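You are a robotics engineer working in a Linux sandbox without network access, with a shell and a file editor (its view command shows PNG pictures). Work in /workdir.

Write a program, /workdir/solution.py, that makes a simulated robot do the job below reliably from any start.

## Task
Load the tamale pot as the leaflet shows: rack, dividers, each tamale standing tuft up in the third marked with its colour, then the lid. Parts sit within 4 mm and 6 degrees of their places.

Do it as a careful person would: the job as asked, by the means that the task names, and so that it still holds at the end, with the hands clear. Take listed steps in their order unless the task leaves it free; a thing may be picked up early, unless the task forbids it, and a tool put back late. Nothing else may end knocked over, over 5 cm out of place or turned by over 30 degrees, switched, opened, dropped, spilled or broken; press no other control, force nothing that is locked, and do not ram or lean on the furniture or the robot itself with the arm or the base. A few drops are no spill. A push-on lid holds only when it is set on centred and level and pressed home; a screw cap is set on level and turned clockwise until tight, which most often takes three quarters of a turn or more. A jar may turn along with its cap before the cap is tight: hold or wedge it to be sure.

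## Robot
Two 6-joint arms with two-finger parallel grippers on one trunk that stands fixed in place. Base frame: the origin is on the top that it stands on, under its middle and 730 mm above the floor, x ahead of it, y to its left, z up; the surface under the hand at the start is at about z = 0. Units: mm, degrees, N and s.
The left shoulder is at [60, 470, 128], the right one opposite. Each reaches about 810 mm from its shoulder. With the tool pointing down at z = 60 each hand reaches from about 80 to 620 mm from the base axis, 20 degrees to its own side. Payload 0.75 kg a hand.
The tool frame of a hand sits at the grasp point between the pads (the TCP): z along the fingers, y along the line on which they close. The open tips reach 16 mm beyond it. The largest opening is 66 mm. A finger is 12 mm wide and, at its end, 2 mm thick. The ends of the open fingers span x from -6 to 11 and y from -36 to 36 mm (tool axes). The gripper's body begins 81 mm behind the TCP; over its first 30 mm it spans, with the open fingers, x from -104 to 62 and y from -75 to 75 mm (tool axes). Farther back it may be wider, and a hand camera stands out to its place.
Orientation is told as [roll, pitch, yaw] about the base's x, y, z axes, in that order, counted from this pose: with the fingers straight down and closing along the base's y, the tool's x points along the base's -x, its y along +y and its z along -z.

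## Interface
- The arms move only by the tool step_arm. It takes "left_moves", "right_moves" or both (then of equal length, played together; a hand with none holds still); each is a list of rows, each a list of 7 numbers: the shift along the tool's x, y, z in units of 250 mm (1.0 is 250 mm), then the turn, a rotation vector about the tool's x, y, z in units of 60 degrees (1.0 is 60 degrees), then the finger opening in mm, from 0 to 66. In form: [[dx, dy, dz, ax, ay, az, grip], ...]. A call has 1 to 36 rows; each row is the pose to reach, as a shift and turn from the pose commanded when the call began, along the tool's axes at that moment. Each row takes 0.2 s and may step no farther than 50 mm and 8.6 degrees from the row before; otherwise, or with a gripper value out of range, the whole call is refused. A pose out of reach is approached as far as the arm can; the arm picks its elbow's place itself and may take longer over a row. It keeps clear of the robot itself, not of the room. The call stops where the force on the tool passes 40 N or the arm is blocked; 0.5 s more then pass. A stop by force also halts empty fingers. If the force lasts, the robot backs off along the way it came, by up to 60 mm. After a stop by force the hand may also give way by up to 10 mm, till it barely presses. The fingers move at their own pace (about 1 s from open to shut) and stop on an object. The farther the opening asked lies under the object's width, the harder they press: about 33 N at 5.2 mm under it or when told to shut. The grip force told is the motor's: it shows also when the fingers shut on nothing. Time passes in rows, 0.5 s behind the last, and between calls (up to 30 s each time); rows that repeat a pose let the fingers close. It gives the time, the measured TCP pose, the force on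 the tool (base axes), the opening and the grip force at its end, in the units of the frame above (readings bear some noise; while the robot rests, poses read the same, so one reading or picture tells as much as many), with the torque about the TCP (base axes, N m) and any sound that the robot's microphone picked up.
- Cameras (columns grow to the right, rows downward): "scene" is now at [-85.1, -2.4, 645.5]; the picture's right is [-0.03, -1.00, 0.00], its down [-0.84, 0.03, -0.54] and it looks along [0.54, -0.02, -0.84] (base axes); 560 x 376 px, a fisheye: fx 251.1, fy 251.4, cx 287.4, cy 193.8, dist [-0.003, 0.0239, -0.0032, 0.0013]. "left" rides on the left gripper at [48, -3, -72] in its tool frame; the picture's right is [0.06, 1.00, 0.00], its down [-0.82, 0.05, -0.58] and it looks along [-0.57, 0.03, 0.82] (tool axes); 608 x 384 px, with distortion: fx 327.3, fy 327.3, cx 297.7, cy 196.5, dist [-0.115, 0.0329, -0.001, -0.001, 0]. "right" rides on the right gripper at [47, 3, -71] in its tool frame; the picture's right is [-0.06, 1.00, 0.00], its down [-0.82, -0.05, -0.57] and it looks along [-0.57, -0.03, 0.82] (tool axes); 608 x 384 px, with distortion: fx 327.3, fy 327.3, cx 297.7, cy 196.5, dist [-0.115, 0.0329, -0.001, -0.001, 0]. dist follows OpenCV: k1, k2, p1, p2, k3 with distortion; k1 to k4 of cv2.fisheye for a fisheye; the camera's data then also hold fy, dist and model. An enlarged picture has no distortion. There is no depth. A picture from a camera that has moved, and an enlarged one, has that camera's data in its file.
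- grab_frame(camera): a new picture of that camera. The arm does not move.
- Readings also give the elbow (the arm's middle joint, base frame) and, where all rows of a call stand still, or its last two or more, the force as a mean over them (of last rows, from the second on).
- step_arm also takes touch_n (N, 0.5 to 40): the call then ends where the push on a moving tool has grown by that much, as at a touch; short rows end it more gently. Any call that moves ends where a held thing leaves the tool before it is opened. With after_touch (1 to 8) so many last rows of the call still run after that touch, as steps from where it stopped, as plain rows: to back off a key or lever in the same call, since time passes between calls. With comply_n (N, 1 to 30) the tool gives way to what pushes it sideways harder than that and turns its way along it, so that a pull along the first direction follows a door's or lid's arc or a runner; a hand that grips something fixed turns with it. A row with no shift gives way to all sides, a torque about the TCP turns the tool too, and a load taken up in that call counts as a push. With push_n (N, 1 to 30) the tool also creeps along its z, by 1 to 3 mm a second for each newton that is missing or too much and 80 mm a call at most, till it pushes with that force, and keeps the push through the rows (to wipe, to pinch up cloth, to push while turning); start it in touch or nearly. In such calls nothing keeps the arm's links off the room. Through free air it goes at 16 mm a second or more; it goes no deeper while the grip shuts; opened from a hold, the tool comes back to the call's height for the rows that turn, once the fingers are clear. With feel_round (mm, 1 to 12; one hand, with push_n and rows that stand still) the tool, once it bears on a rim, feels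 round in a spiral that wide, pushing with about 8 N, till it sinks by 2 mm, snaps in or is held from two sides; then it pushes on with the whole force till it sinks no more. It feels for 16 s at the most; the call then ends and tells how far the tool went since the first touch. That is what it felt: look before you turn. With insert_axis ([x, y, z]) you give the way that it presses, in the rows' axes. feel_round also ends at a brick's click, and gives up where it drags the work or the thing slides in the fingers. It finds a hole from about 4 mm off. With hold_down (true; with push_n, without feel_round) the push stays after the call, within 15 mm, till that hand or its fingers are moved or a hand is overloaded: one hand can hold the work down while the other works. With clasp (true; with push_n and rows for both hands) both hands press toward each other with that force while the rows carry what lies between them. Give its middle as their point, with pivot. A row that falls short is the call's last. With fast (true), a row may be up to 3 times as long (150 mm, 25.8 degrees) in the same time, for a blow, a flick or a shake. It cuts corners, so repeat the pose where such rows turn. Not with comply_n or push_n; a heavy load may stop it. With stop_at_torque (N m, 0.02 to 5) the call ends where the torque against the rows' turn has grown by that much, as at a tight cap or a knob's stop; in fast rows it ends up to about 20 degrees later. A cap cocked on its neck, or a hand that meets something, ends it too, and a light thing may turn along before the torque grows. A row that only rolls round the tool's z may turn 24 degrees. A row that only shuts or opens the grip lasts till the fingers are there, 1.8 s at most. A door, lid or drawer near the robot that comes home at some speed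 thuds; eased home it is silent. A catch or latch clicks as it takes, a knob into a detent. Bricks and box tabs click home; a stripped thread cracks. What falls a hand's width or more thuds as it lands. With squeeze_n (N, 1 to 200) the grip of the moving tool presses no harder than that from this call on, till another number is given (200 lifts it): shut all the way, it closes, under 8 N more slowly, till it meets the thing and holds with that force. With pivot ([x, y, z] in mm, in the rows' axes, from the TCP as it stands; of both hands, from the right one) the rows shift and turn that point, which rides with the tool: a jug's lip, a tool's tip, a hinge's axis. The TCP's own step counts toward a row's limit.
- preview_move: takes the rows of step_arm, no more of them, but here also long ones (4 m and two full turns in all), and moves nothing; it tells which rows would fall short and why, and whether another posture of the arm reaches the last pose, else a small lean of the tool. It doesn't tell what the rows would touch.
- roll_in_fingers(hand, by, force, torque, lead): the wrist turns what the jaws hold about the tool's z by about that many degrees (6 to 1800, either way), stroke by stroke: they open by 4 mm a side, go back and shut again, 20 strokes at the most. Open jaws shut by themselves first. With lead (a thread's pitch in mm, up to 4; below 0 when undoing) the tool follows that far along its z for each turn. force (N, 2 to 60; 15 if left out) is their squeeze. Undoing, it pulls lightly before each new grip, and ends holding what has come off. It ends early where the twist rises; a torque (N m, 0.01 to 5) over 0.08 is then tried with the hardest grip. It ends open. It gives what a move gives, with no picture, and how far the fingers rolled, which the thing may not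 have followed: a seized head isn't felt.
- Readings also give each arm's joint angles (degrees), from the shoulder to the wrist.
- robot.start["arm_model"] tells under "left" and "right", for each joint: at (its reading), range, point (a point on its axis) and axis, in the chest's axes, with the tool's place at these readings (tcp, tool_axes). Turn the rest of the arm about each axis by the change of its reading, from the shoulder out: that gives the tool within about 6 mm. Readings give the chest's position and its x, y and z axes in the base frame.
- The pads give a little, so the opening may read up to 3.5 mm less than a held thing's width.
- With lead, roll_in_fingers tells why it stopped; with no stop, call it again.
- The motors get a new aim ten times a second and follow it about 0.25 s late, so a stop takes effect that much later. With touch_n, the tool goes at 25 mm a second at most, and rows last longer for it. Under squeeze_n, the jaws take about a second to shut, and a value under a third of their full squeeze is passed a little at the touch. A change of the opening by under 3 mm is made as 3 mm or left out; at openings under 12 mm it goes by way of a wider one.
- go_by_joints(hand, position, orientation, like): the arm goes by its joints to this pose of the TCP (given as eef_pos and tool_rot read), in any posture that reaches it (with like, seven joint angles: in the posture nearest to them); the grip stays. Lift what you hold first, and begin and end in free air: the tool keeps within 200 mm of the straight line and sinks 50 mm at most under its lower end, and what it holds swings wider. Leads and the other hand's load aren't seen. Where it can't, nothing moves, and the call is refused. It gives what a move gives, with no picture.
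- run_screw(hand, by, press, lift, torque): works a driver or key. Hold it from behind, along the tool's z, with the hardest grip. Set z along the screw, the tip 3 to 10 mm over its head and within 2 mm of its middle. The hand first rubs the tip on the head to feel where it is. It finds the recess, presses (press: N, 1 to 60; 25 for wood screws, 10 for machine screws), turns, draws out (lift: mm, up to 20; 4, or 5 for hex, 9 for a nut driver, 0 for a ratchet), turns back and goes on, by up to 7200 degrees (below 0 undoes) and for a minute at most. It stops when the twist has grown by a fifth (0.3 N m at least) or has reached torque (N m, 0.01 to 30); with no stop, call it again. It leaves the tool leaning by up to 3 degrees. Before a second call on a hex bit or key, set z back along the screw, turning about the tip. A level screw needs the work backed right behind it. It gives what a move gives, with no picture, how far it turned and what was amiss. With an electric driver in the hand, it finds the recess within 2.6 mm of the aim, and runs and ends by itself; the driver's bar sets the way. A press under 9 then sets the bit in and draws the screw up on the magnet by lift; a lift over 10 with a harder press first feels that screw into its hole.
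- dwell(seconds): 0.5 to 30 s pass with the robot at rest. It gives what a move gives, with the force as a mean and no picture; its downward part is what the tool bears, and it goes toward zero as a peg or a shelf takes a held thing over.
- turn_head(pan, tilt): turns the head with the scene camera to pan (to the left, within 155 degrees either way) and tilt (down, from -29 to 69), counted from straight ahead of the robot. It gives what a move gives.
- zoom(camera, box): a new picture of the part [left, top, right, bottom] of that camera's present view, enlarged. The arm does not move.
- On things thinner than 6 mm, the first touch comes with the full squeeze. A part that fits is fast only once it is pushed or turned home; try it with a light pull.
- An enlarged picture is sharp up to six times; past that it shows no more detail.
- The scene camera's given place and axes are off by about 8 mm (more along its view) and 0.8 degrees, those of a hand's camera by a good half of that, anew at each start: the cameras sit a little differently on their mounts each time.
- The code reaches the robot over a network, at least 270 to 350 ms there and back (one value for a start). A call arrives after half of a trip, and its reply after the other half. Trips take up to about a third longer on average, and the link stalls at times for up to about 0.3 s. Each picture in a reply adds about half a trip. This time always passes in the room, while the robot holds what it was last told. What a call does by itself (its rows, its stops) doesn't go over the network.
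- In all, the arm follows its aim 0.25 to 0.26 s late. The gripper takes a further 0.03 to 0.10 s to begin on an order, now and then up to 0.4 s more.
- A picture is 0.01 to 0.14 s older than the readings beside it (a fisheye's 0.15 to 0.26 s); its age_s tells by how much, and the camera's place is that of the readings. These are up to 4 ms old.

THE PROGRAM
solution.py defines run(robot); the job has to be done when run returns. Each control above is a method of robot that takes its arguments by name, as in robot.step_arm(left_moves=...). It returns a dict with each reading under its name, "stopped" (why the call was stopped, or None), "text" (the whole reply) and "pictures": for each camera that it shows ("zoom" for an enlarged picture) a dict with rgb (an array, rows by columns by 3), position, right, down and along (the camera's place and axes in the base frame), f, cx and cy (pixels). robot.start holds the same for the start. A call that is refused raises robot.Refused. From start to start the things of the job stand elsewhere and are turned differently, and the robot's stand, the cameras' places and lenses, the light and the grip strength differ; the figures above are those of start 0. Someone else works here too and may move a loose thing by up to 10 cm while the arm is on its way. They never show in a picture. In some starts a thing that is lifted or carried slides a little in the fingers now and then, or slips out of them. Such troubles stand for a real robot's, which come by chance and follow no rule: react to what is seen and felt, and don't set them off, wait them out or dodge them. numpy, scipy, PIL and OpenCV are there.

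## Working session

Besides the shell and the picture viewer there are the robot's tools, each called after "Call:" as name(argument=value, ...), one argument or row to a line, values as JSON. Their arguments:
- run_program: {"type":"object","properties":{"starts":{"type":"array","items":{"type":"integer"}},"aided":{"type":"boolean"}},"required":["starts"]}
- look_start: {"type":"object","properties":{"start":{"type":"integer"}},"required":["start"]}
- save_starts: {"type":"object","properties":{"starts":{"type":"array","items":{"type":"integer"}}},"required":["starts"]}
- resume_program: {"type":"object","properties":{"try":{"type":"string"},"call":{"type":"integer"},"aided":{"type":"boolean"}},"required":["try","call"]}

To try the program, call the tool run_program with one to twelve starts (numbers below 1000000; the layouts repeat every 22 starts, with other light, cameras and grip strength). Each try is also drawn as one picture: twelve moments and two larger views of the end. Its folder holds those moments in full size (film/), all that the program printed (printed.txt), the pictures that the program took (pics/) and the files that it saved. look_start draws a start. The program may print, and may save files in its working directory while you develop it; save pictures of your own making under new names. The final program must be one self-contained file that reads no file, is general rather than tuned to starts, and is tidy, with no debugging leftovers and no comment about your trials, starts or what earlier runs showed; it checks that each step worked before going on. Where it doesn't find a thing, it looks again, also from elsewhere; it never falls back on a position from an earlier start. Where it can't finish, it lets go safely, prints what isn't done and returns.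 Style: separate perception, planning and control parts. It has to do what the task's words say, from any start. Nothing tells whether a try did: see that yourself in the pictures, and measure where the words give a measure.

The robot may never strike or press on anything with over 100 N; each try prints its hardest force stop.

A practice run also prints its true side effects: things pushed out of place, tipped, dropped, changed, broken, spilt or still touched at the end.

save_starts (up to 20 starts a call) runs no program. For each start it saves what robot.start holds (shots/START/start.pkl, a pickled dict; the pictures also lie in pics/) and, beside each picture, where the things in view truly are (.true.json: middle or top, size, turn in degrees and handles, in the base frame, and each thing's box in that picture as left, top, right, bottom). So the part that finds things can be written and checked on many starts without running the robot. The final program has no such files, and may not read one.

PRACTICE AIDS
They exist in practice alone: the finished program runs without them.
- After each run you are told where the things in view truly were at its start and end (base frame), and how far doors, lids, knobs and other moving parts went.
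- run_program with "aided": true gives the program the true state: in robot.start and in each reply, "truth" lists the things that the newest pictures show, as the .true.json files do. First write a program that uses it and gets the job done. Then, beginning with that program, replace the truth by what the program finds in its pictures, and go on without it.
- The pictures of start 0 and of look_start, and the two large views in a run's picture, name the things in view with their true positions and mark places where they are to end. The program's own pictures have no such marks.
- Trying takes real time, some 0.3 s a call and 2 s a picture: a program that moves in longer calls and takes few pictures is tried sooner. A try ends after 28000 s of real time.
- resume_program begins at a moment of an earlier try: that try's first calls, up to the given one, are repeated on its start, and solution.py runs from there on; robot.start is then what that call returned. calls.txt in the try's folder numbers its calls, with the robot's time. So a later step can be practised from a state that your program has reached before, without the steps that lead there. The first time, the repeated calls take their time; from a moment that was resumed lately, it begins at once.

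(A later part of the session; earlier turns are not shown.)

Call:
run_program(
  starts=[156,157,172,173,174,175,176,177,178,179,180,181],
  aided=true,
)

```text
start 156: the program ran to its end; ended at 819 s after 527 calls; force stops 0; side effects: none; picture: runs/032_start156/film.png
truly, at the start (base frame, mm): steaming rack middle [249.0, 213.0, 63.0], turned -90.0 degrees; divider middle [447.0, -170.0, 58.0], turned 0.0 degrees; divider middle [447.0, -240.0, 58.0], turned 0.0 degrees; divider middle [447.0, -310.0, 58.0], turned 0.0 degrees; green tamale middle [265.0, -270.0, 59.0], turned -34.0 degrees; green tamale middle [304.0, -388.0, 59.0], turned -150.0 degrees; green tamale middle [-2.0, -226.0, 50.0], turned -42.0 degrees; red tamale middle [168.0, -236.0, 59.0], turned 78.0 degrees; red tamale middle [365.0, -178.0, 59.0], turned 155.0 degrees; red tamale middle [425.0, -412.0, 50.0], turned 128.0 degrees; pink tamale middle [62.0, -107.0, 50.0], turned -156.0 degrees; pink tamale middle [102.0, 15.0, 50.0], turned 172.0 degrees; pink tamale middle [342.0, -242.0, 59.0], turned -74.0 degrees; tamale pot lid middle [420.0, 290.0, 31.0], turned -90.0 degrees; milk fudge middle [230.0, 701.0, 9.0], turned 176.0 degrees
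truly, at the end (base frame, mm): tamale pot lid middle [333.0, -1.0, 166.0], turned -119.0 degrees; milk fudge middle [230.0, 701.0, 9.0], turned 176.0 degrees; coconut bar middle [90.0, 691.0, 9.0], turned -175.0 degrees; pink gift box right inner wall middle [120.0, 768.0, 1.0], turned to 0.0 degrees (shut 90.0, open 0.0); pink gift box right lid wing middle [280.0, 839.0, 1.0], turned to 0.0 degrees (shut 90.0, open 0.0); pink gift box right back ear middle [198.0, 829.0, 1.0], turned to 0.0 degrees (shut 90.0, open 0.0)
truly, parts that move: pink gift box right inner wall turns from 90 (shut) to 0 (open) degrees: 0 at the start, 0 to 0 on the way, 0 at the end; pink gift box right lid wing turns from 90 (shut) to 0 (open) degrees: 0 at the start, 0 to 0 on the way, 0 at the end; pink gift box right back ear turns from 90 (shut) to 0 (open) degrees: 0 at the start, 0 to 0 on the way, 0 at the end
Done: the pot is loaded and the lid is on.

start 157: the program ran to its end; ended at 766 s after 502 calls; force stops 0; side effects: none; picture: runs/032_start157/film.png
truly, at the start (base frame, mm): steaming rack middle [198.0, 280.0, 61.0], turned 177.0 degrees; divider middle [447.0, -170.0, 58.0], turned 0.0 degrees; divider middle [447.0, -240.0, 58.0], turned 0.0 degrees; divider middle [447.0, -310.0, 58.0], turned 0.0 degrees; green tamale middle [79.0, -55.0, 19.0], turned 89.0 degrees; green tamale middle [160.0, 45.0, 59.0], turned -142.0 degrees; green tamale middle [81.0, -162.0, 50.0], turned -66.0 degrees; red tamale middle [249.0, -376.0, 59.0], turned 91.0 degrees; red tamale middle [478.0, -118.0, 59.0], turned -14.0 degrees; red tamale middle [359.0, -252.0, 59.0], turned -100.0 degrees; pink tamale middle [176.0, -256.0, 59.0],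 turned 154.0 degrees; pink tamale middle [260.0, -263.0, 59.0], turned -62.0 degrees; pink tamale middle [458.0, -372.0, 59.0], turned -180.0 degrees; tamale pot lid middle [498.0, 351.0, 31.0], turned 0.0 degrees; milk fudge middle [230.0, 701.0, 9.0], turned 176.0 degrees; coconut bar middle [90.0, 691.0, 9.0], turned -175.0 degrees
truly, at the end (base frame, mm): tamale pot lid middle [334.0, -2.0, 166.0], turned -50.0 degrees; milk fudge middle [230.0, 701.0, 9.0], turned 176.0 degrees; coconut bar middle [90.0, 691.0, 9.0], turned -175.0 degrees; pink gift box right inner wall middle [120.0, 768.0, 1.0], turned to 0.0 degrees (shut 90.0, open 0.0); pink gift box right lid wing middle [280.0, 839.0, 1.0], turned to 0.0 degrees (shut 90.0, open 0.0); pink gift box right back ear middle [198.0, 829.0, 1.0], turned to 0.0 degrees (shut 90.0, open 0.0)
truly, parts that move: pink gift box right inner wall turns from 90 (shut) to 0 (open) degrees: 0 at the start, 0 to 0 on the way, 0 at the end; pink gift box right lid wing turns from 90 (shut) to 0 (open) degrees: 0 at the start, 0 to 0 on the way, 0 at the end; pink gift box right back ear turns from 90 (shut) to 0 (open) degrees: 0 at the start, 0 to 0 on the way, 0 at the end
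Done: the pot is loaded and the lid is on.

start 172: the program ran to its end; ended at 774 s after 499 calls; force stops 0; side effects: none; picture: runs/032_start172/film.png
truly, at the start (base frame, mm): steaming rack middle [187.0, 251.0, 61.0], turned 150.0 degrees; divider middle [447.0, -170.0, 58.0], turned 0.0 degrees; divider middle [447.0, -240.0, 58.0], turned 0.0 degrees; divider middle [447.0, -310.0, 58.0], turned 0.0 degrees; green tamale middle [164.0, -220.0, 59.0], turned -69.0 degrees; green tamale middle [177.0, -13.0, 59.0], turned -69.0 degrees; green tamale middle [167.0, -106.0, 59.0], turned 29.0 degrees; red tamale middle [276.0, -230.0, 59.0], turned 64.0 degrees; red tamale middle [482.0, -26.0, 59.0], turned 35.0 degrees; red tamale middle [445.0, -376.0, 59.0], turned 49.0 degrees; pink tamale middle [187.0, -334.0, 59.0], turned 161.0 degrees; pink tamale middle [190.0, 55.0, 59.0], turned -75.0 degrees; pink tamale middle [323.0, -370.0, 59.0], turned -63.0 degrees; tamale pot lid middle [420.0, 290.0, 31.0], turned -90.0 degrees; milk fudge middle [230.0, 701.0, 9.0], turned 176.0 degrees; tamale pot middle [332.0, -2.0, 80.0], turned -90.0 degrees
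truly, at the end (base frame, mm): tamale pot lid middle [332.0, -1.0, 166.0], turned -121.0 degrees; milk fudge middle [230.0, 701.0, 9.0], turned 176.0 degrees; coconut bar middle [90.0, 691.0, 9.0], turned -175.0 degrees; pink gift box right inner wall middle [120.0, 768.0, 1.0], turned to 0.0 degrees (shut 90.0, open 0.0); pink gift box right lid wing middle [280.0, 839.0, 1.0], turned to 0.0 degrees (shut 90.0, open 0.0); pink gift box right back ear middle [198.0, 829.0, 1.0], turned to 0.0 degrees (shut 90.0, open 0.0)
truly, parts that move: pink gift box right inner wall turns from 90 (shut) to 0 (open) degrees: 0 at the start, 0 to 0 on the way, 0 at the end; pink gift box right lid wing turns from 90 (shut) to 0 (open) degrees: 0 at the start, 0 to 0 on the way, 0 at the end; pink gift box right back ear turns from 90 (shut) to 0 (open) degrees: 0 at the start, 0 to 0 on the way, 0 at the end
Done: the pot is loaded and the lid is on.

start 173: the program ran to its end; ended at 856 s after 535 calls; force stops 0; side effects: none; picture: runs/032_start173/film.png
truly, at the start (base frame, mm): steaming rack middle [249.0, 213.0, 63.0], turned -90.0 degrees; divider middle [447.0, -170.0, 58.0], turned 0.0 degrees; divider middle [447.0, -240.0, 58.0], turned 0.0 degrees; divider middle [447.0, -310.0, 58.0], turned 0.0 degrees; green tamale middle [173.0, 72.0, 59.0], turned -4.0 degrees; green tamale middle [6.0, -263.0, 50.0], turned -138.0 degrees; green tamale middle [254.0, -327.0, 59.0], turned -150.0 degrees; red tamale middle [90.0, -54.0, 50.0], turned 115.0 degrees; red tamale middle [483.0, -113.0, 59.0], turned 88.0 degrees; red tamale middle [342.0, -312.0, 59.0], turned 145.0 degrees; pink tamale middle [94.0, -297.0, 50.0], turned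 -152.0 degrees; pink tamale middle [82.0, 105.0, 50.0], turned 44.0 degrees; pink tamale middle [287.0, -470.0, 20.0], turned 1.0 degrees; tamale pot lid middle [420.0, 290.0, 31.0], turned -90.0 degrees; milk fudge middle [230.0, 701.0, 9.0], turned 176.0 degrees
truly, at the end (base frame, mm): tamale pot lid middle [334.0, -2.0, 166.0], turned -121.0 degrees; milk fudge middle [230.0, 701.0, 9.0], turned 176.0 degrees; coconut bar middle [90.0, 691.0, 9.0], turned -175.0 degrees; pink gift box right inner wall middle [120.0, 768.0, 1.0], turned to 0.0 degrees (shut 90.0, open 0.0); pink gift box right lid wing middle [280.0, 839.0, 1.0], turned to 0.0 degrees (shut 90.0, open 0.0); pink gift box right back ear middle [198.0, 829.0, 1.0], turned to 0.0 degrees (shut 90.0, open 0.0)
truly, parts that move: pink gift box right inner wall turns from 90 (shut) to 0 (open) degrees: 0 at the start, 0 to 0 on the way, 0 at the end; pink gift box right lid wing turns from 90 (shut) to 0 (open) degrees: 0 at the start, 0 to 0 on the way, 0 at the end; pink gift box right back ear turns from 90 (shut) to 0 (open) degrees: 0 at the start, 0 to 0 on the way, 0 at the end
Setback: the lid has slipped
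Done: the pot is loaded and the lid is on.

start 174: the program ran to its end; ended at 761 s after 501 calls; force stops 0; side effects: none; picture: runs/032_start174/film.png
truly, at the start (base frame, mm): steaming rack middle [249.0, 213.0, 63.0], turned -90.0 degrees; divider middle [447.0, -170.0, 58.0], turned 0.0 degrees; divider middle [447.0, -240.0, 58.0], turned 0.0 degrees; divider middle [447.0, -310.0, 58.0], turned 0.0 degrees; green tamale middle [79.0, -138.0, 20.0], turned -91.0 degrees; green tamale middle [74.0, 65.0, 50.0], turned -41.0 degrees; green tamale middle [-6.0, -269.0, 50.0], turned 6.0 degrees; red tamale middle [279.0, -381.0, 59.0], turned 0.0 degrees; red tamale middle [354.0, -172.0, 59.0], turned 40.0 degrees; red tamale middle [498.0, -381.0, 59.0], turned -176.0 degrees; pink tamale middle [179.0, -54.0, 59.0], turned -134.0 degrees; pink tamale middle [227.0, -173.0, 59.0], turned 99.0 degrees; pink tamale middle [342.0, -242.0, 59.0], turned -74.0 degrees; tamale pot lid middle [501.0, 330.0, 31.0], turned -84.0 degrees; milk fudge middle [230.0, 701.0, 9.0], turned 176.0 degrees; coconut bar middle [90.0, 691.0, 9.0], turned -175.0 degrees
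truly, at the end (base frame, mm): tamale pot lid middle [333.0, -2.0, 166.0], turned -124.0 degrees; milk fudge middle [230.0, 701.0, 9.0], turned 176.0 degrees; coconut bar middle [90.0, 691.0, 9.0], turned -175.0 degrees; pink gift box right inner wall middle [120.0, 768.0, 1.0], turned to 0.0 degrees (shut 90.0, open 0.0); pink gift box right lid wing middle [280.0, 839.0, 1.0], turned to 0.0 degrees (shut 90.0, open 0.0); pink gift box right back ear middle [198.0, 829.0, 1.0], turned to 0.0 degrees (shut 90.0, open 0.0)
truly, parts that move: pink gift box right inner wall turns from 90 (shut) to 0 (open) degrees: 0 at the start, 0 to 0 on the way, 0 at the end; pink gift box right lid wing turns from 90 (shut) to 0 (open) degrees: 0 at the start, 0 to 0 on the way, 0 at the end; pink gift box right back ear turns from 90 (shut) to 0 (open) degrees: 0 at the start, 0 to 0 on the way, 0 at the end
Done: the pot is loaded and the lid is on.

start 175: the program ran to its end; ended at 792 s after 521 calls; force stops 0; side effects: none; picture: runs/032_start175/film.png
truly, at the start (base frame, mm): steaming rack middle [166.0, 261.0, 61.0], turned -106.0 degrees; divider middle [447.0, -170.0, 58.0], turned 0.0 degrees; divider middle [447.0, -240.0, 58.0], turned 0.0 degrees; divider middle [447.0, -310.0, 58.0], turned 0.0 degrees; green tamale middle [175.0, 35.0, 59.0], turned -49.0 degrees; green tamale middle [235.0, -176.0, 59.0], turned 108.0 degrees; green tamale middle [230.0, -246.0, 59.0], turned -99.0 degrees; red tamale middle [73.0, -251.0, 20.0], turned -90.0 degrees; red tamale middle [394.0, -467.0, 19.0], turned -176.0 degrees; pink tamale middle [207.0, -382.0, 59.0], turned 18.0 degrees; pink tamale middle [68.0, -71.0, 50.0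], turned 121.0 degrees; pink tamale middle [344.0, -331.0, 59.0], turned -57.0 degrees; tamale pot lid middle [420.0, 290.0, 31.0], turned -90.0 degrees; tamale pot middle [332.0, -2.0, 80.0], turned -90.0 degrees; milk fudge middle [230.0, 701.0, 9.0], turned 176.0 degrees; steamer board middle [337.0, -2.0, 14.0], turned -90.0 degrees
truly, at the end (base frame, mm): tamale pot lid middle [334.0, -1.0, 166.0], turned -130.0 degrees; milk fudge middle [230.0, 701.0, 9.0], turned 176.0 degrees; coconut bar middle [90.0, 691.0, 9.0], turned -175.0 degrees; pink gift box right inner wall middle [120.0, 768.0, 1.0], turned to 0.0 degrees (shut 90.0, open 0.0); pink gift box right lid wing middle [280.0, 839.0, 1.0], turned to 0.0 degrees (shut 90.0, open 0.0)
truly, parts that move: pink gift box right inner wall turns from 90 (shut) to 0 (open) degrees: 0 at the start, 0 to 0 on the way, 0 at the end; pink gift box right lid wing turns from 90 (shut) to 0 (open) degrees: 0 at the start, 0 to 0 on the way, 0 at the end
Done: the pot is loaded and the lid is on.

start 176: the program ran to its end; ended at 863 s after 531 calls; force stops 0; side effects: none; picture: runs/032_start176/film.png
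truly, at the start (base frame, mm): steaming rack middle [200.0, 234.0, 61.0], turned -173.0 degrees; divider middle [447.0, -170.0, 58.0], turned 0.0 degrees; divider middle [447.0, -240.0, 58.0], turned 0.0 degrees; divider middle [447.0, -310.0, 58.0], turned 0.0 degrees; green tamale middle [313.0, -465.0, 19.0], turned -179.0 degrees; green tamale middle [76.0, -336.0, 20.0], turned 90.0 degrees; green tamale middle [309.0, -312.0, 59.0], turned -20.0 degrees; red tamale middle [122.0, -118.0, 50.0], turned -177.0 degrees; red tamale middle [477.0, -85.0, 59.0], turned 92.0 degrees; red tamale middle [474.0, -378.0, 59.0], turned 99.0 degrees; pink tamale middle [61.0, -251.0, 50.0], turned 36.0 degrees; pink tamale middle [263.0, -248.0, 59.0], turned -169.0 degrees; pink tamale middle [342.0, -242.0, 59.0], turned -74.0 degrees; tamale pot lid middle [485.0, 336.0, 31.0], turned 13.0 degrees; milk fudge middle [230.0, 701.0, 9.0], turned 176.0 degrees
truly, at the end (base frame, mm): tamale pot lid middle [331.0, -1.0, 166.0], turned -28.0 degrees; milk fudge middle [230.0, 701.0, 9.0], turned 176.0 degrees; coconut bar middle [90.0, 691.0, 9.0], turned -175.0 degrees; pink gift box right inner wall middle [120.0, 768.0, 1.0], turned to 0.0 degrees (shut 90.0, open 0.0); pink gift box right lid wing middle [280.0, 839.0, 1.0], turned to 0.0 degrees (shut 90.0, open 0.0); pink gift box right back ear middle [198.0, 829.0, 1.0], turned to 0.0 degrees (shut 90.0, open 0.0)
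truly, parts that move: pink gift box right inner wall turns from 90 (shut) to 0 (open) degrees: 0 at the start, 0 to 0 on the way, 0 at the end; pink gift box right lid wing turns from 90 (shut) to 0 (open) degrees: 0 at the start, 0 to 0 on the way, 0 at the end; pink gift box right back ear turns from 90 (shut) to 0 (open) degrees: 0 at the start, 0 to 0 on the way, 0 at the end
Done: the pot is loaded and the lid is on.

start 177: the program ran to its end; ended at 988 s after 619 calls; force stops 0; side effects: none; picture: runs/032_start177/film.png
truly, at the start (base frame, mm): steaming rack middle [249.0, 213.0, 63.0], turned -90.0 degrees; divider middle [447.0, -170.0, 58.0], turned 0.0 degrees; divider middle [447.0, -240.0, 58.0], turned 0.0 degrees; divider middle [447.0, -310.0, 58.0], turned 0.0 degrees; green tamale middle [193.0, 55.0, 59.0], turned 25.0 degrees; green tamale middle [85.0, -97.0, 20.0], turned -89.0 degrees; green tamale middle [202.0, -473.0, 19.0], turned 0.0 degrees; red tamale middle [271.0, -179.0, 59.0], turned -20.0 degrees; red tamale middle [484.0, 81.0, 59.0], turned -4.0 degrees; red tamale middle [440.0, -376.0, 59.0], turned -53.0 degrees; pink tamale middle [64.0, -185.0, 50.0], turned -97.0 degrees; pink tamale middle [257.0, -335.0, 59.0], turned 145.0 degrees; pink tamale middle [599.0, -337.0, 19.0], turned 94.0 degrees; tamale pot lid middle [420.0, 290.0, 31.0], turned -90.0 degrees; milk fudge middle [230.0, 701.0, 9.0], turned 176.0 degrees; coconut bar middle [90.0, 691.0, 9.0], turned -175.0 degrees
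truly, at the end (base frame, mm): tamale pot lid middle [333.0, -2.0, 166.0], turned -121.0 degrees; milk fudge middle [230.0, 701.0, 9.0], turned 176.0 degrees; coconut bar middle [90.0, 691.0, 9.0], turned -175.0 degrees; pink gift box right inner wall middle [120.0, 768.0, 1.0], turned to 0.0 degrees (shut 90.0, open 0.0); pink gift box right lid wing middle [280.0, 839.0, 1.0], turned to 0.0 degrees (shut 90.0, open 0.0); pink gift box right back ear middle [198.0, 829.0, 1.0], turned to 0.0 degrees (shut 90.0, open 0.0)
truly, parts that move: pink gift box right inner wall turns from 90 (shut) to 0 (open) degrees: 0 at the start, 0 to 0 on the way, 0 at the end; pink gift box right lid wing turns from 90 (shut) to 0 (open) degrees: 0 at the start, 0 to 0 on the way, 0 at the end; pink gift box right back ear turns from 90 (shut) to 0 (open) degrees: 0 at the start, 0 to 0 on the way, 0 at the end
Setback: the pink tamale has slipped
Done: the pot is loaded and the lid is on.

start 178: the program ran to its end; ended at 761 s after 510 calls; force stops 0; side effects: none; picture: runs/032_start178/film.png
truly, at the start (base frame, mm): steaming rack middle [249.0, 213.0, 63.0], turned -90.0 degrees; divider middle [447.0, -170.0, 58.0], turned 0.0 degrees; divider middle [447.0, -240.0, 58.0], turned 0.0 degrees; divider middle [447.0, -310.0, 58.0], turned 0.0 degrees; green tamale middle [265.0, -270.0, 59.0], turned -34.0 degrees; green tamale middle [304.0, -388.0, 59.0], turned -150.0 degrees; green tamale middle [-2.0, -226.0, 50.0], turned -42.0 degrees; red tamale middle [168.0, -236.0, 59.0], turned 78.0 degrees; red tamale middle [365.0, -178.0, 59.0], turned 155.0 degrees; red tamale middle [425.0, -412.0, 50.0], turned 128.0 degrees;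 pink tamale middle [62.0, -107.0, 50.0], turned -156.0 degrees; pink tamale middle [102.0, 15.0, 50.0], turned 172.0 degrees; pink tamale middle [342.0, -242.0, 59.0], turned -74.0 degrees; tamale pot lid middle [420.0, 290.0, 31.0], turned -90.0 degrees; milk fudge middle [230.0, 701.0, 9.0], turned 176.0 degrees; tamale pot middle [332.0, -2.0, 80.0], turned -90.0 degrees
truly, at the end (base frame, mm): tamale pot lid middle [336.0, -3.0, 166.0], turned -120.0 degrees; milk fudge middle [230.0, 701.0, 9.0], turned 176.0 degrees; coconut bar middle [90.0, 691.0, 9.0], turned -175.0 degrees; pink gift box right inner wall middle [120.0, 768.0, 1.0], turned to 0.0 degrees (shut 90.0, open 0.0); pink gift box right lid wing middle [280.0, 839.0, 1.0], turned to 0.0 degrees (shut 90.0, open 0.0); pink gift box right back ear middle [198.0, 829.0, 1.0], turned to 0.0 degrees (shut 90.0, open 0.0)
truly, parts that move: pink gift box right inner wall turns from 90 (shut) to 0 (open) degrees: 0 at the start, 0 to 0 on the way, 0 at the end; pink gift box right lid wing turns from 90 (shut) to 0 (open) degrees: 0 at the start, 0 to 0 on the way, 0 at the end; pink gift box right back ear turns from 90 (shut) to 0 (open) degrees: 0 at the start, 0 to 0 on the way, 0 at the end
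Done: the pot is loaded and the lid is on.

start 179: the program ran to its end; ended at 774 s after 503 calls; force stops 0; side effects: none; picture: runs/032_start179/film.png
truly, at the start (base frame, mm): steaming rack middle [198.0, 280.0, 61.0], turned 177.0 degrees; divider middle [447.0, -170.0, 58.0], turned 0.0 degrees; divider middle [447.0, -240.0, 58.0], turned 0.0 degrees; divider middle [447.0, -310.0, 58.0], turned 0.0 degrees; green tamale middle [79.0, -55.0, 19.0], turned 89.0 degrees; green tamale middle [160.0, 45.0, 59.0], turned -142.0 degrees; green tamale middle [81.0, -162.0, 50.0], turned -66.0 degrees; red tamale middle [249.0, -376.0, 59.0], turned 91.0 degrees; red tamale middle [478.0, -118.0, 59.0], turned -14.0 degrees; red tamale middle [359.0, -252.0, 59.0], turned -100.0 degrees; pink tamale middle [176.0, -256.0, 59.0], turned 154.0 degrees; pink tamale middle [260.0, -263.0, 59.0], turned -62.0 degrees; pink tamale middle [458.0, -372.0, 59.0], turned -180.0 degrees; tamale pot lid middle [498.0, 351.0, 31.0], turned 0.0 degrees; milk fudge middle [230.0, 701.0, 9.0], turned 176.0 degrees; coconut bar middle [90.0, 691.0, 9.0], turned -175.0 degrees
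truly, at the end (base frame, mm): tamale pot lid middle [333.0, -2.0, 166.0], turned -50.0 degrees; milk fudge middle [230.0, 701.0, 9.0], turned 176.0 degrees; coconut bar middle [90.0, 691.0, 9.0], turned -175.0 degrees; pink gift box right inner wall middle [120.0, 768.0, 1.0], turned to 0.0 degrees (shut 90.0, open 0.0); pink gift box right lid wing middle [280.0, 839.0, 1.0], turned to 0.0 degrees (shut 90.0, open 0.0); pink gift box right back ear middle [198.0, 829.0, 1.0], turned to 0.0 degrees (shut 90.0, open 0.0)
truly, parts that move: pink gift box right inner wall turns from 90 (shut) to 0 (open) degrees: 0 at the start, 0 to 0 on the way, 0 at the end; pink gift box right lid wing turns from 90 (shut) to 0 (open) degrees: 0 at the start, 0 to 0 on the way, 0 at the end; pink gift box right back ear turns from 90 (shut) to 0 (open) degrees: 0 at the start, 0 to 0 on the way, 0 at the end
Done: the pot is loaded and the lid is on.

start 180: the program ran to its end; ended at 837 s after 526 calls; force stops 0; side effects: none; picture: runs/032_start180/film.png
truly, at the start (base frame, mm): steaming rack middle [198.0, 292.0, 61.0], turned -78.0 degrees; divider middle [447.0, -170.0, 58.0], turned 0.0 degrees; divider middle [447.0, -240.0, 58.0], turned 0.0 degrees; divider middle [447.0, -310.0, 58.0], turned 0.0 degrees; green tamale middle [205.0, -118.0, 59.0], turned -3.0 degrees; green tamale middle [202.0, -378.0, 59.0], turned 140.0 degrees; green tamale middle [266.0, -218.0, 59.0], turned 35.0 degrees; red tamale middle [127.0, 35.0, 50.0], turned -12.0 degrees; red tamale middle [342.0, -172.0, 59.0], turned 98.0 degrees; red tamale middle [347.0, -366.0, 59.0], turned -30.0 degrees; pink tamale middle [163.0, -286.0, 59.0],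 turned -88.0 degrees; pink tamale middle [84.0, -191.0, 19.0], turned -92.0 degrees; pink tamale middle [315.0, -288.0, 59.0], turned -34.0 degrees; tamale pot lid middle [420.0, 290.0, 31.0], turned -90.0 degrees; milk fudge middle [230.0, 701.0, 9.0], turned 176.0 degrees; tamale pot middle [332.0, -2.0, 80.0], turned -90.0 degrees
truly, at the end (base frame, mm): tamale pot lid middle [333.0, -2.0, 166.0], turned -120.0 degrees; milk fudge middle [230.0, 701.0, 9.0], turned 176.0 degrees; coconut bar middle [90.0, 691.0, 9.0], turned -175.0 degrees; pink gift box right inner wall middle [120.0, 768.0, 1.0], turned to 0.0 degrees (shut 90.0, open 0.0); pink gift box right lid wing middle [280.0, 839.0, 1.0], turned to 0.0 degrees (shut 90.0, open 0.0); pink gift box right back ear middle [198.0, 829.0, 1.0], turned to 0.0 degrees (shut 90.0, open 0.0)
truly, parts that move: pink gift box right inner wall turns from 90 (shut) to 0 (open) degrees: 0 at the start, 0 to 0 on the way, 0 at the end; pink gift box right lid wing turns from 90 (shut) to 0 (open) degrees: 0 at the start, 0 to 0 on the way, 0 at the end; pink gift box right back ear turns from 90 (shut) to 0 (open) degrees: 0 at the start, 0 to 0 on the way, 0 at the end
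Done: the pot is loaded and the lid is on.

start 181: the program ran to its end; ended at 775 s after 514 calls; force stops 0; side effects: none; picture: runs/032_start181/film.png
truly, at the start (base frame, mm): steaming rack middle [181.0, 281.0, 61.0], turned 154.0 degrees; divider middle [447.0, -170.0, 58.0], turned 0.0 degrees; divider middle [447.0, -240.0, 58.0], turned 0.0 degrees; divider middle [447.0, -310.0, 58.0], turned 0.0 degrees; green tamale middle [116.0, -7.0, 50.0], turned -61.0 degrees; green tamale middle [15.0, -159.0, 50.0], turned 105.0 degrees; green tamale middle [230.0, -467.0, 19.0], turned -179.0 degrees; red tamale middle [67.0, -75.0, 50.0], turned 99.0 degrees; red tamale middle [342.0, -172.0, 59.0], turned 98.0 degrees; red tamale middle [502.0, -361.0, 59.0], turned 34.0 degrees; pink tamale middle [218.0, -292.0, 59.0], turned 119.0 degrees; pink tamale middle [200.0, -224.0, 59.0], turned -121.0 degrees; pink tamale middle [329.0, -337.0, 59.0], turned -87.0 degrees; tamale pot lid middle [465.0, 363.0, 31.0], turned -28.0 degrees; milk fudge middle [230.0, 701.0, 9.0], turned 176.0 degrees; coconut bar middle [90.0, 691.0, 9.0], turned -175.0 degrees
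truly, at the end (base frame, mm): tamale pot lid middle [333.0, -1.0, 166.0], turned -78.0 degrees; milk fudge middle [230.0, 701.0, 9.0], turned 176.0 degrees; coconut bar middle [90.0, 691.0, 9.0], turned -175.0 degrees; pink gift box right inner wall middle [120.0, 768.0, 1.0], turned to 0.0 degrees (shut 90.0, open 0.0); pink gift box right lid wing middle [280.0, 839.0, 1.0], turned to 0.0 degrees (shut 90.0, open 0.0); pink gift box right back ear middle [198.0, 829.0, 1.0], turned to 0.0 degrees (shut 90.0, open 0.0)
truly, parts that move: pink gift box right inner wall turns from 90 (shut) to 0 (open) degrees: 0 at the start, 0 to 0 on the way, 0 at the end; pink gift box right lid wing turns from 90 (shut) to 0 (open) degrees: 0 at the start, 0 to 0 on the way, 0 at the end; pink gift box right back ear turns from 90 (shut) to 0 (open) degrees: 0 at the start, 0 to 0 on the way, 0 at the end
Done: the pot is loaded and the lid is on.
```

```bash
cd /workdir; export OMP_NUM_THREADS=1; python3 dev/judge.py 032 2>&1 | tail -40; grep -h -c RETRY runs/032*/debug.txt | head -20; wc -l src/*.py; cat dev/build.sh
```

```text
32_start156 pot [332.0, -1.0] -90.0 [2.2 0.6 1.7 2.2 1.  1.1 2.2 1.4 1.  0.5 1.3 0.2] lid [1. 0. 0.]
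32_start157 pot [332.0, -2.0] -90.0 [1.  2.  0.6 3.1 0.1 1.6 1.8 1.8 1.  0.7 2.4 2. ] lid [2. 0. 0.]
32_start172 pot [332.0, -2.0] -90.0 [2.2 1.4 0.6 1.4 1.  0.6 1.4 1.6 2.4 1.5 2.3 2.2] lid [0. 1. 0.]
32_start173 pot [332.0, -2.0] -90.0 [2.2 2.4 1.5 1.  1.  0.4 2.7 2.7 1.2 0.7 2.3 1.6] lid [2. 0. 0.]
32_start174 pot [332.0, -2.0] -90.0 [1.4 1.4 2.3 0.1 2.3 1.1 1.  1.5 2.1 0.5 0.5 1.2] lid [1. 0. 0.]
32_start175 pot [332.0, -2.0] -90.0 [2.2 1.4 2.3 1.  1.  0.6 2.7 0.9 1.2 2.3 3.3 1.3] lid [2. 1. 0.]
32_start176 pot [332.0, -2.0] -90.0 [0.  0.6 0.9 2.  1.  1.2 3.3 1.8 1.6 0.9 2.4 1. ] lid [-1.  1.  0.]
32_start177 pot [332.0, -2.0] -90.0 [1.  1.7 1.5 2.  1.  1.1 0.8 2.7 1.6 2.8 2.7 1. ] lid [1. 0. 0.]
32_start178 pot [336.0, -2.0] -89.0 [0.8 0.7 1.1 1.6 0.7 1.8 2.9 0.9 0.7 1.9 2.8 2.4] lid [ 0. -1.  0.]
32_start179 pot [332.0, -2.0] -90.0 [1.  1.4 1.7 1.4 0.1 2.8 2.3 1.7 1.2 1.6 3.3 2.3] lid [1. 0. 0.]
32_start180 pot [333.0, -2.0] -91.0 [1.8 0.9 1.3 1.6 1.  1.8 3.  2.9 1.8 1.8 0.9 1.6] lid [0. 0. 0.]
32_start181 pot [332.0, -1.0] -91.0 [2.2 0.9 1.4 2.3 2.  2.2 1.  2.3 2.8 1.7 1.6 2.1] lid [1. 0. 0.]
[1.6 2.7 3.1 3.3]
3
0
1
0
0
0
0
0
1
0
0
1
    50 src/00_head.py
   203 src/10_geom.py
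   257 src/20_view.py
   115 src/22_pot.py
   174 src/24_tamale.py
   170 src/26_parts.py
   231 src/40_shapes.py
   331 src/45_plan.py
   174 src/60_ctrl.py
    48 src/70_rig.py
   188 src/80_scout.py
   285 src/90_job.py
  2226 total
#!/bin/bash
cd /workdir
cat src/*.py > dev/core.py
if [ -n "$1" ]; then cat dev/core.py dev/harness.py dev/restore.py dev/$1.py > solution.py; else cp dev/core.py solution.py; fi
python3 -c "import solution"
```

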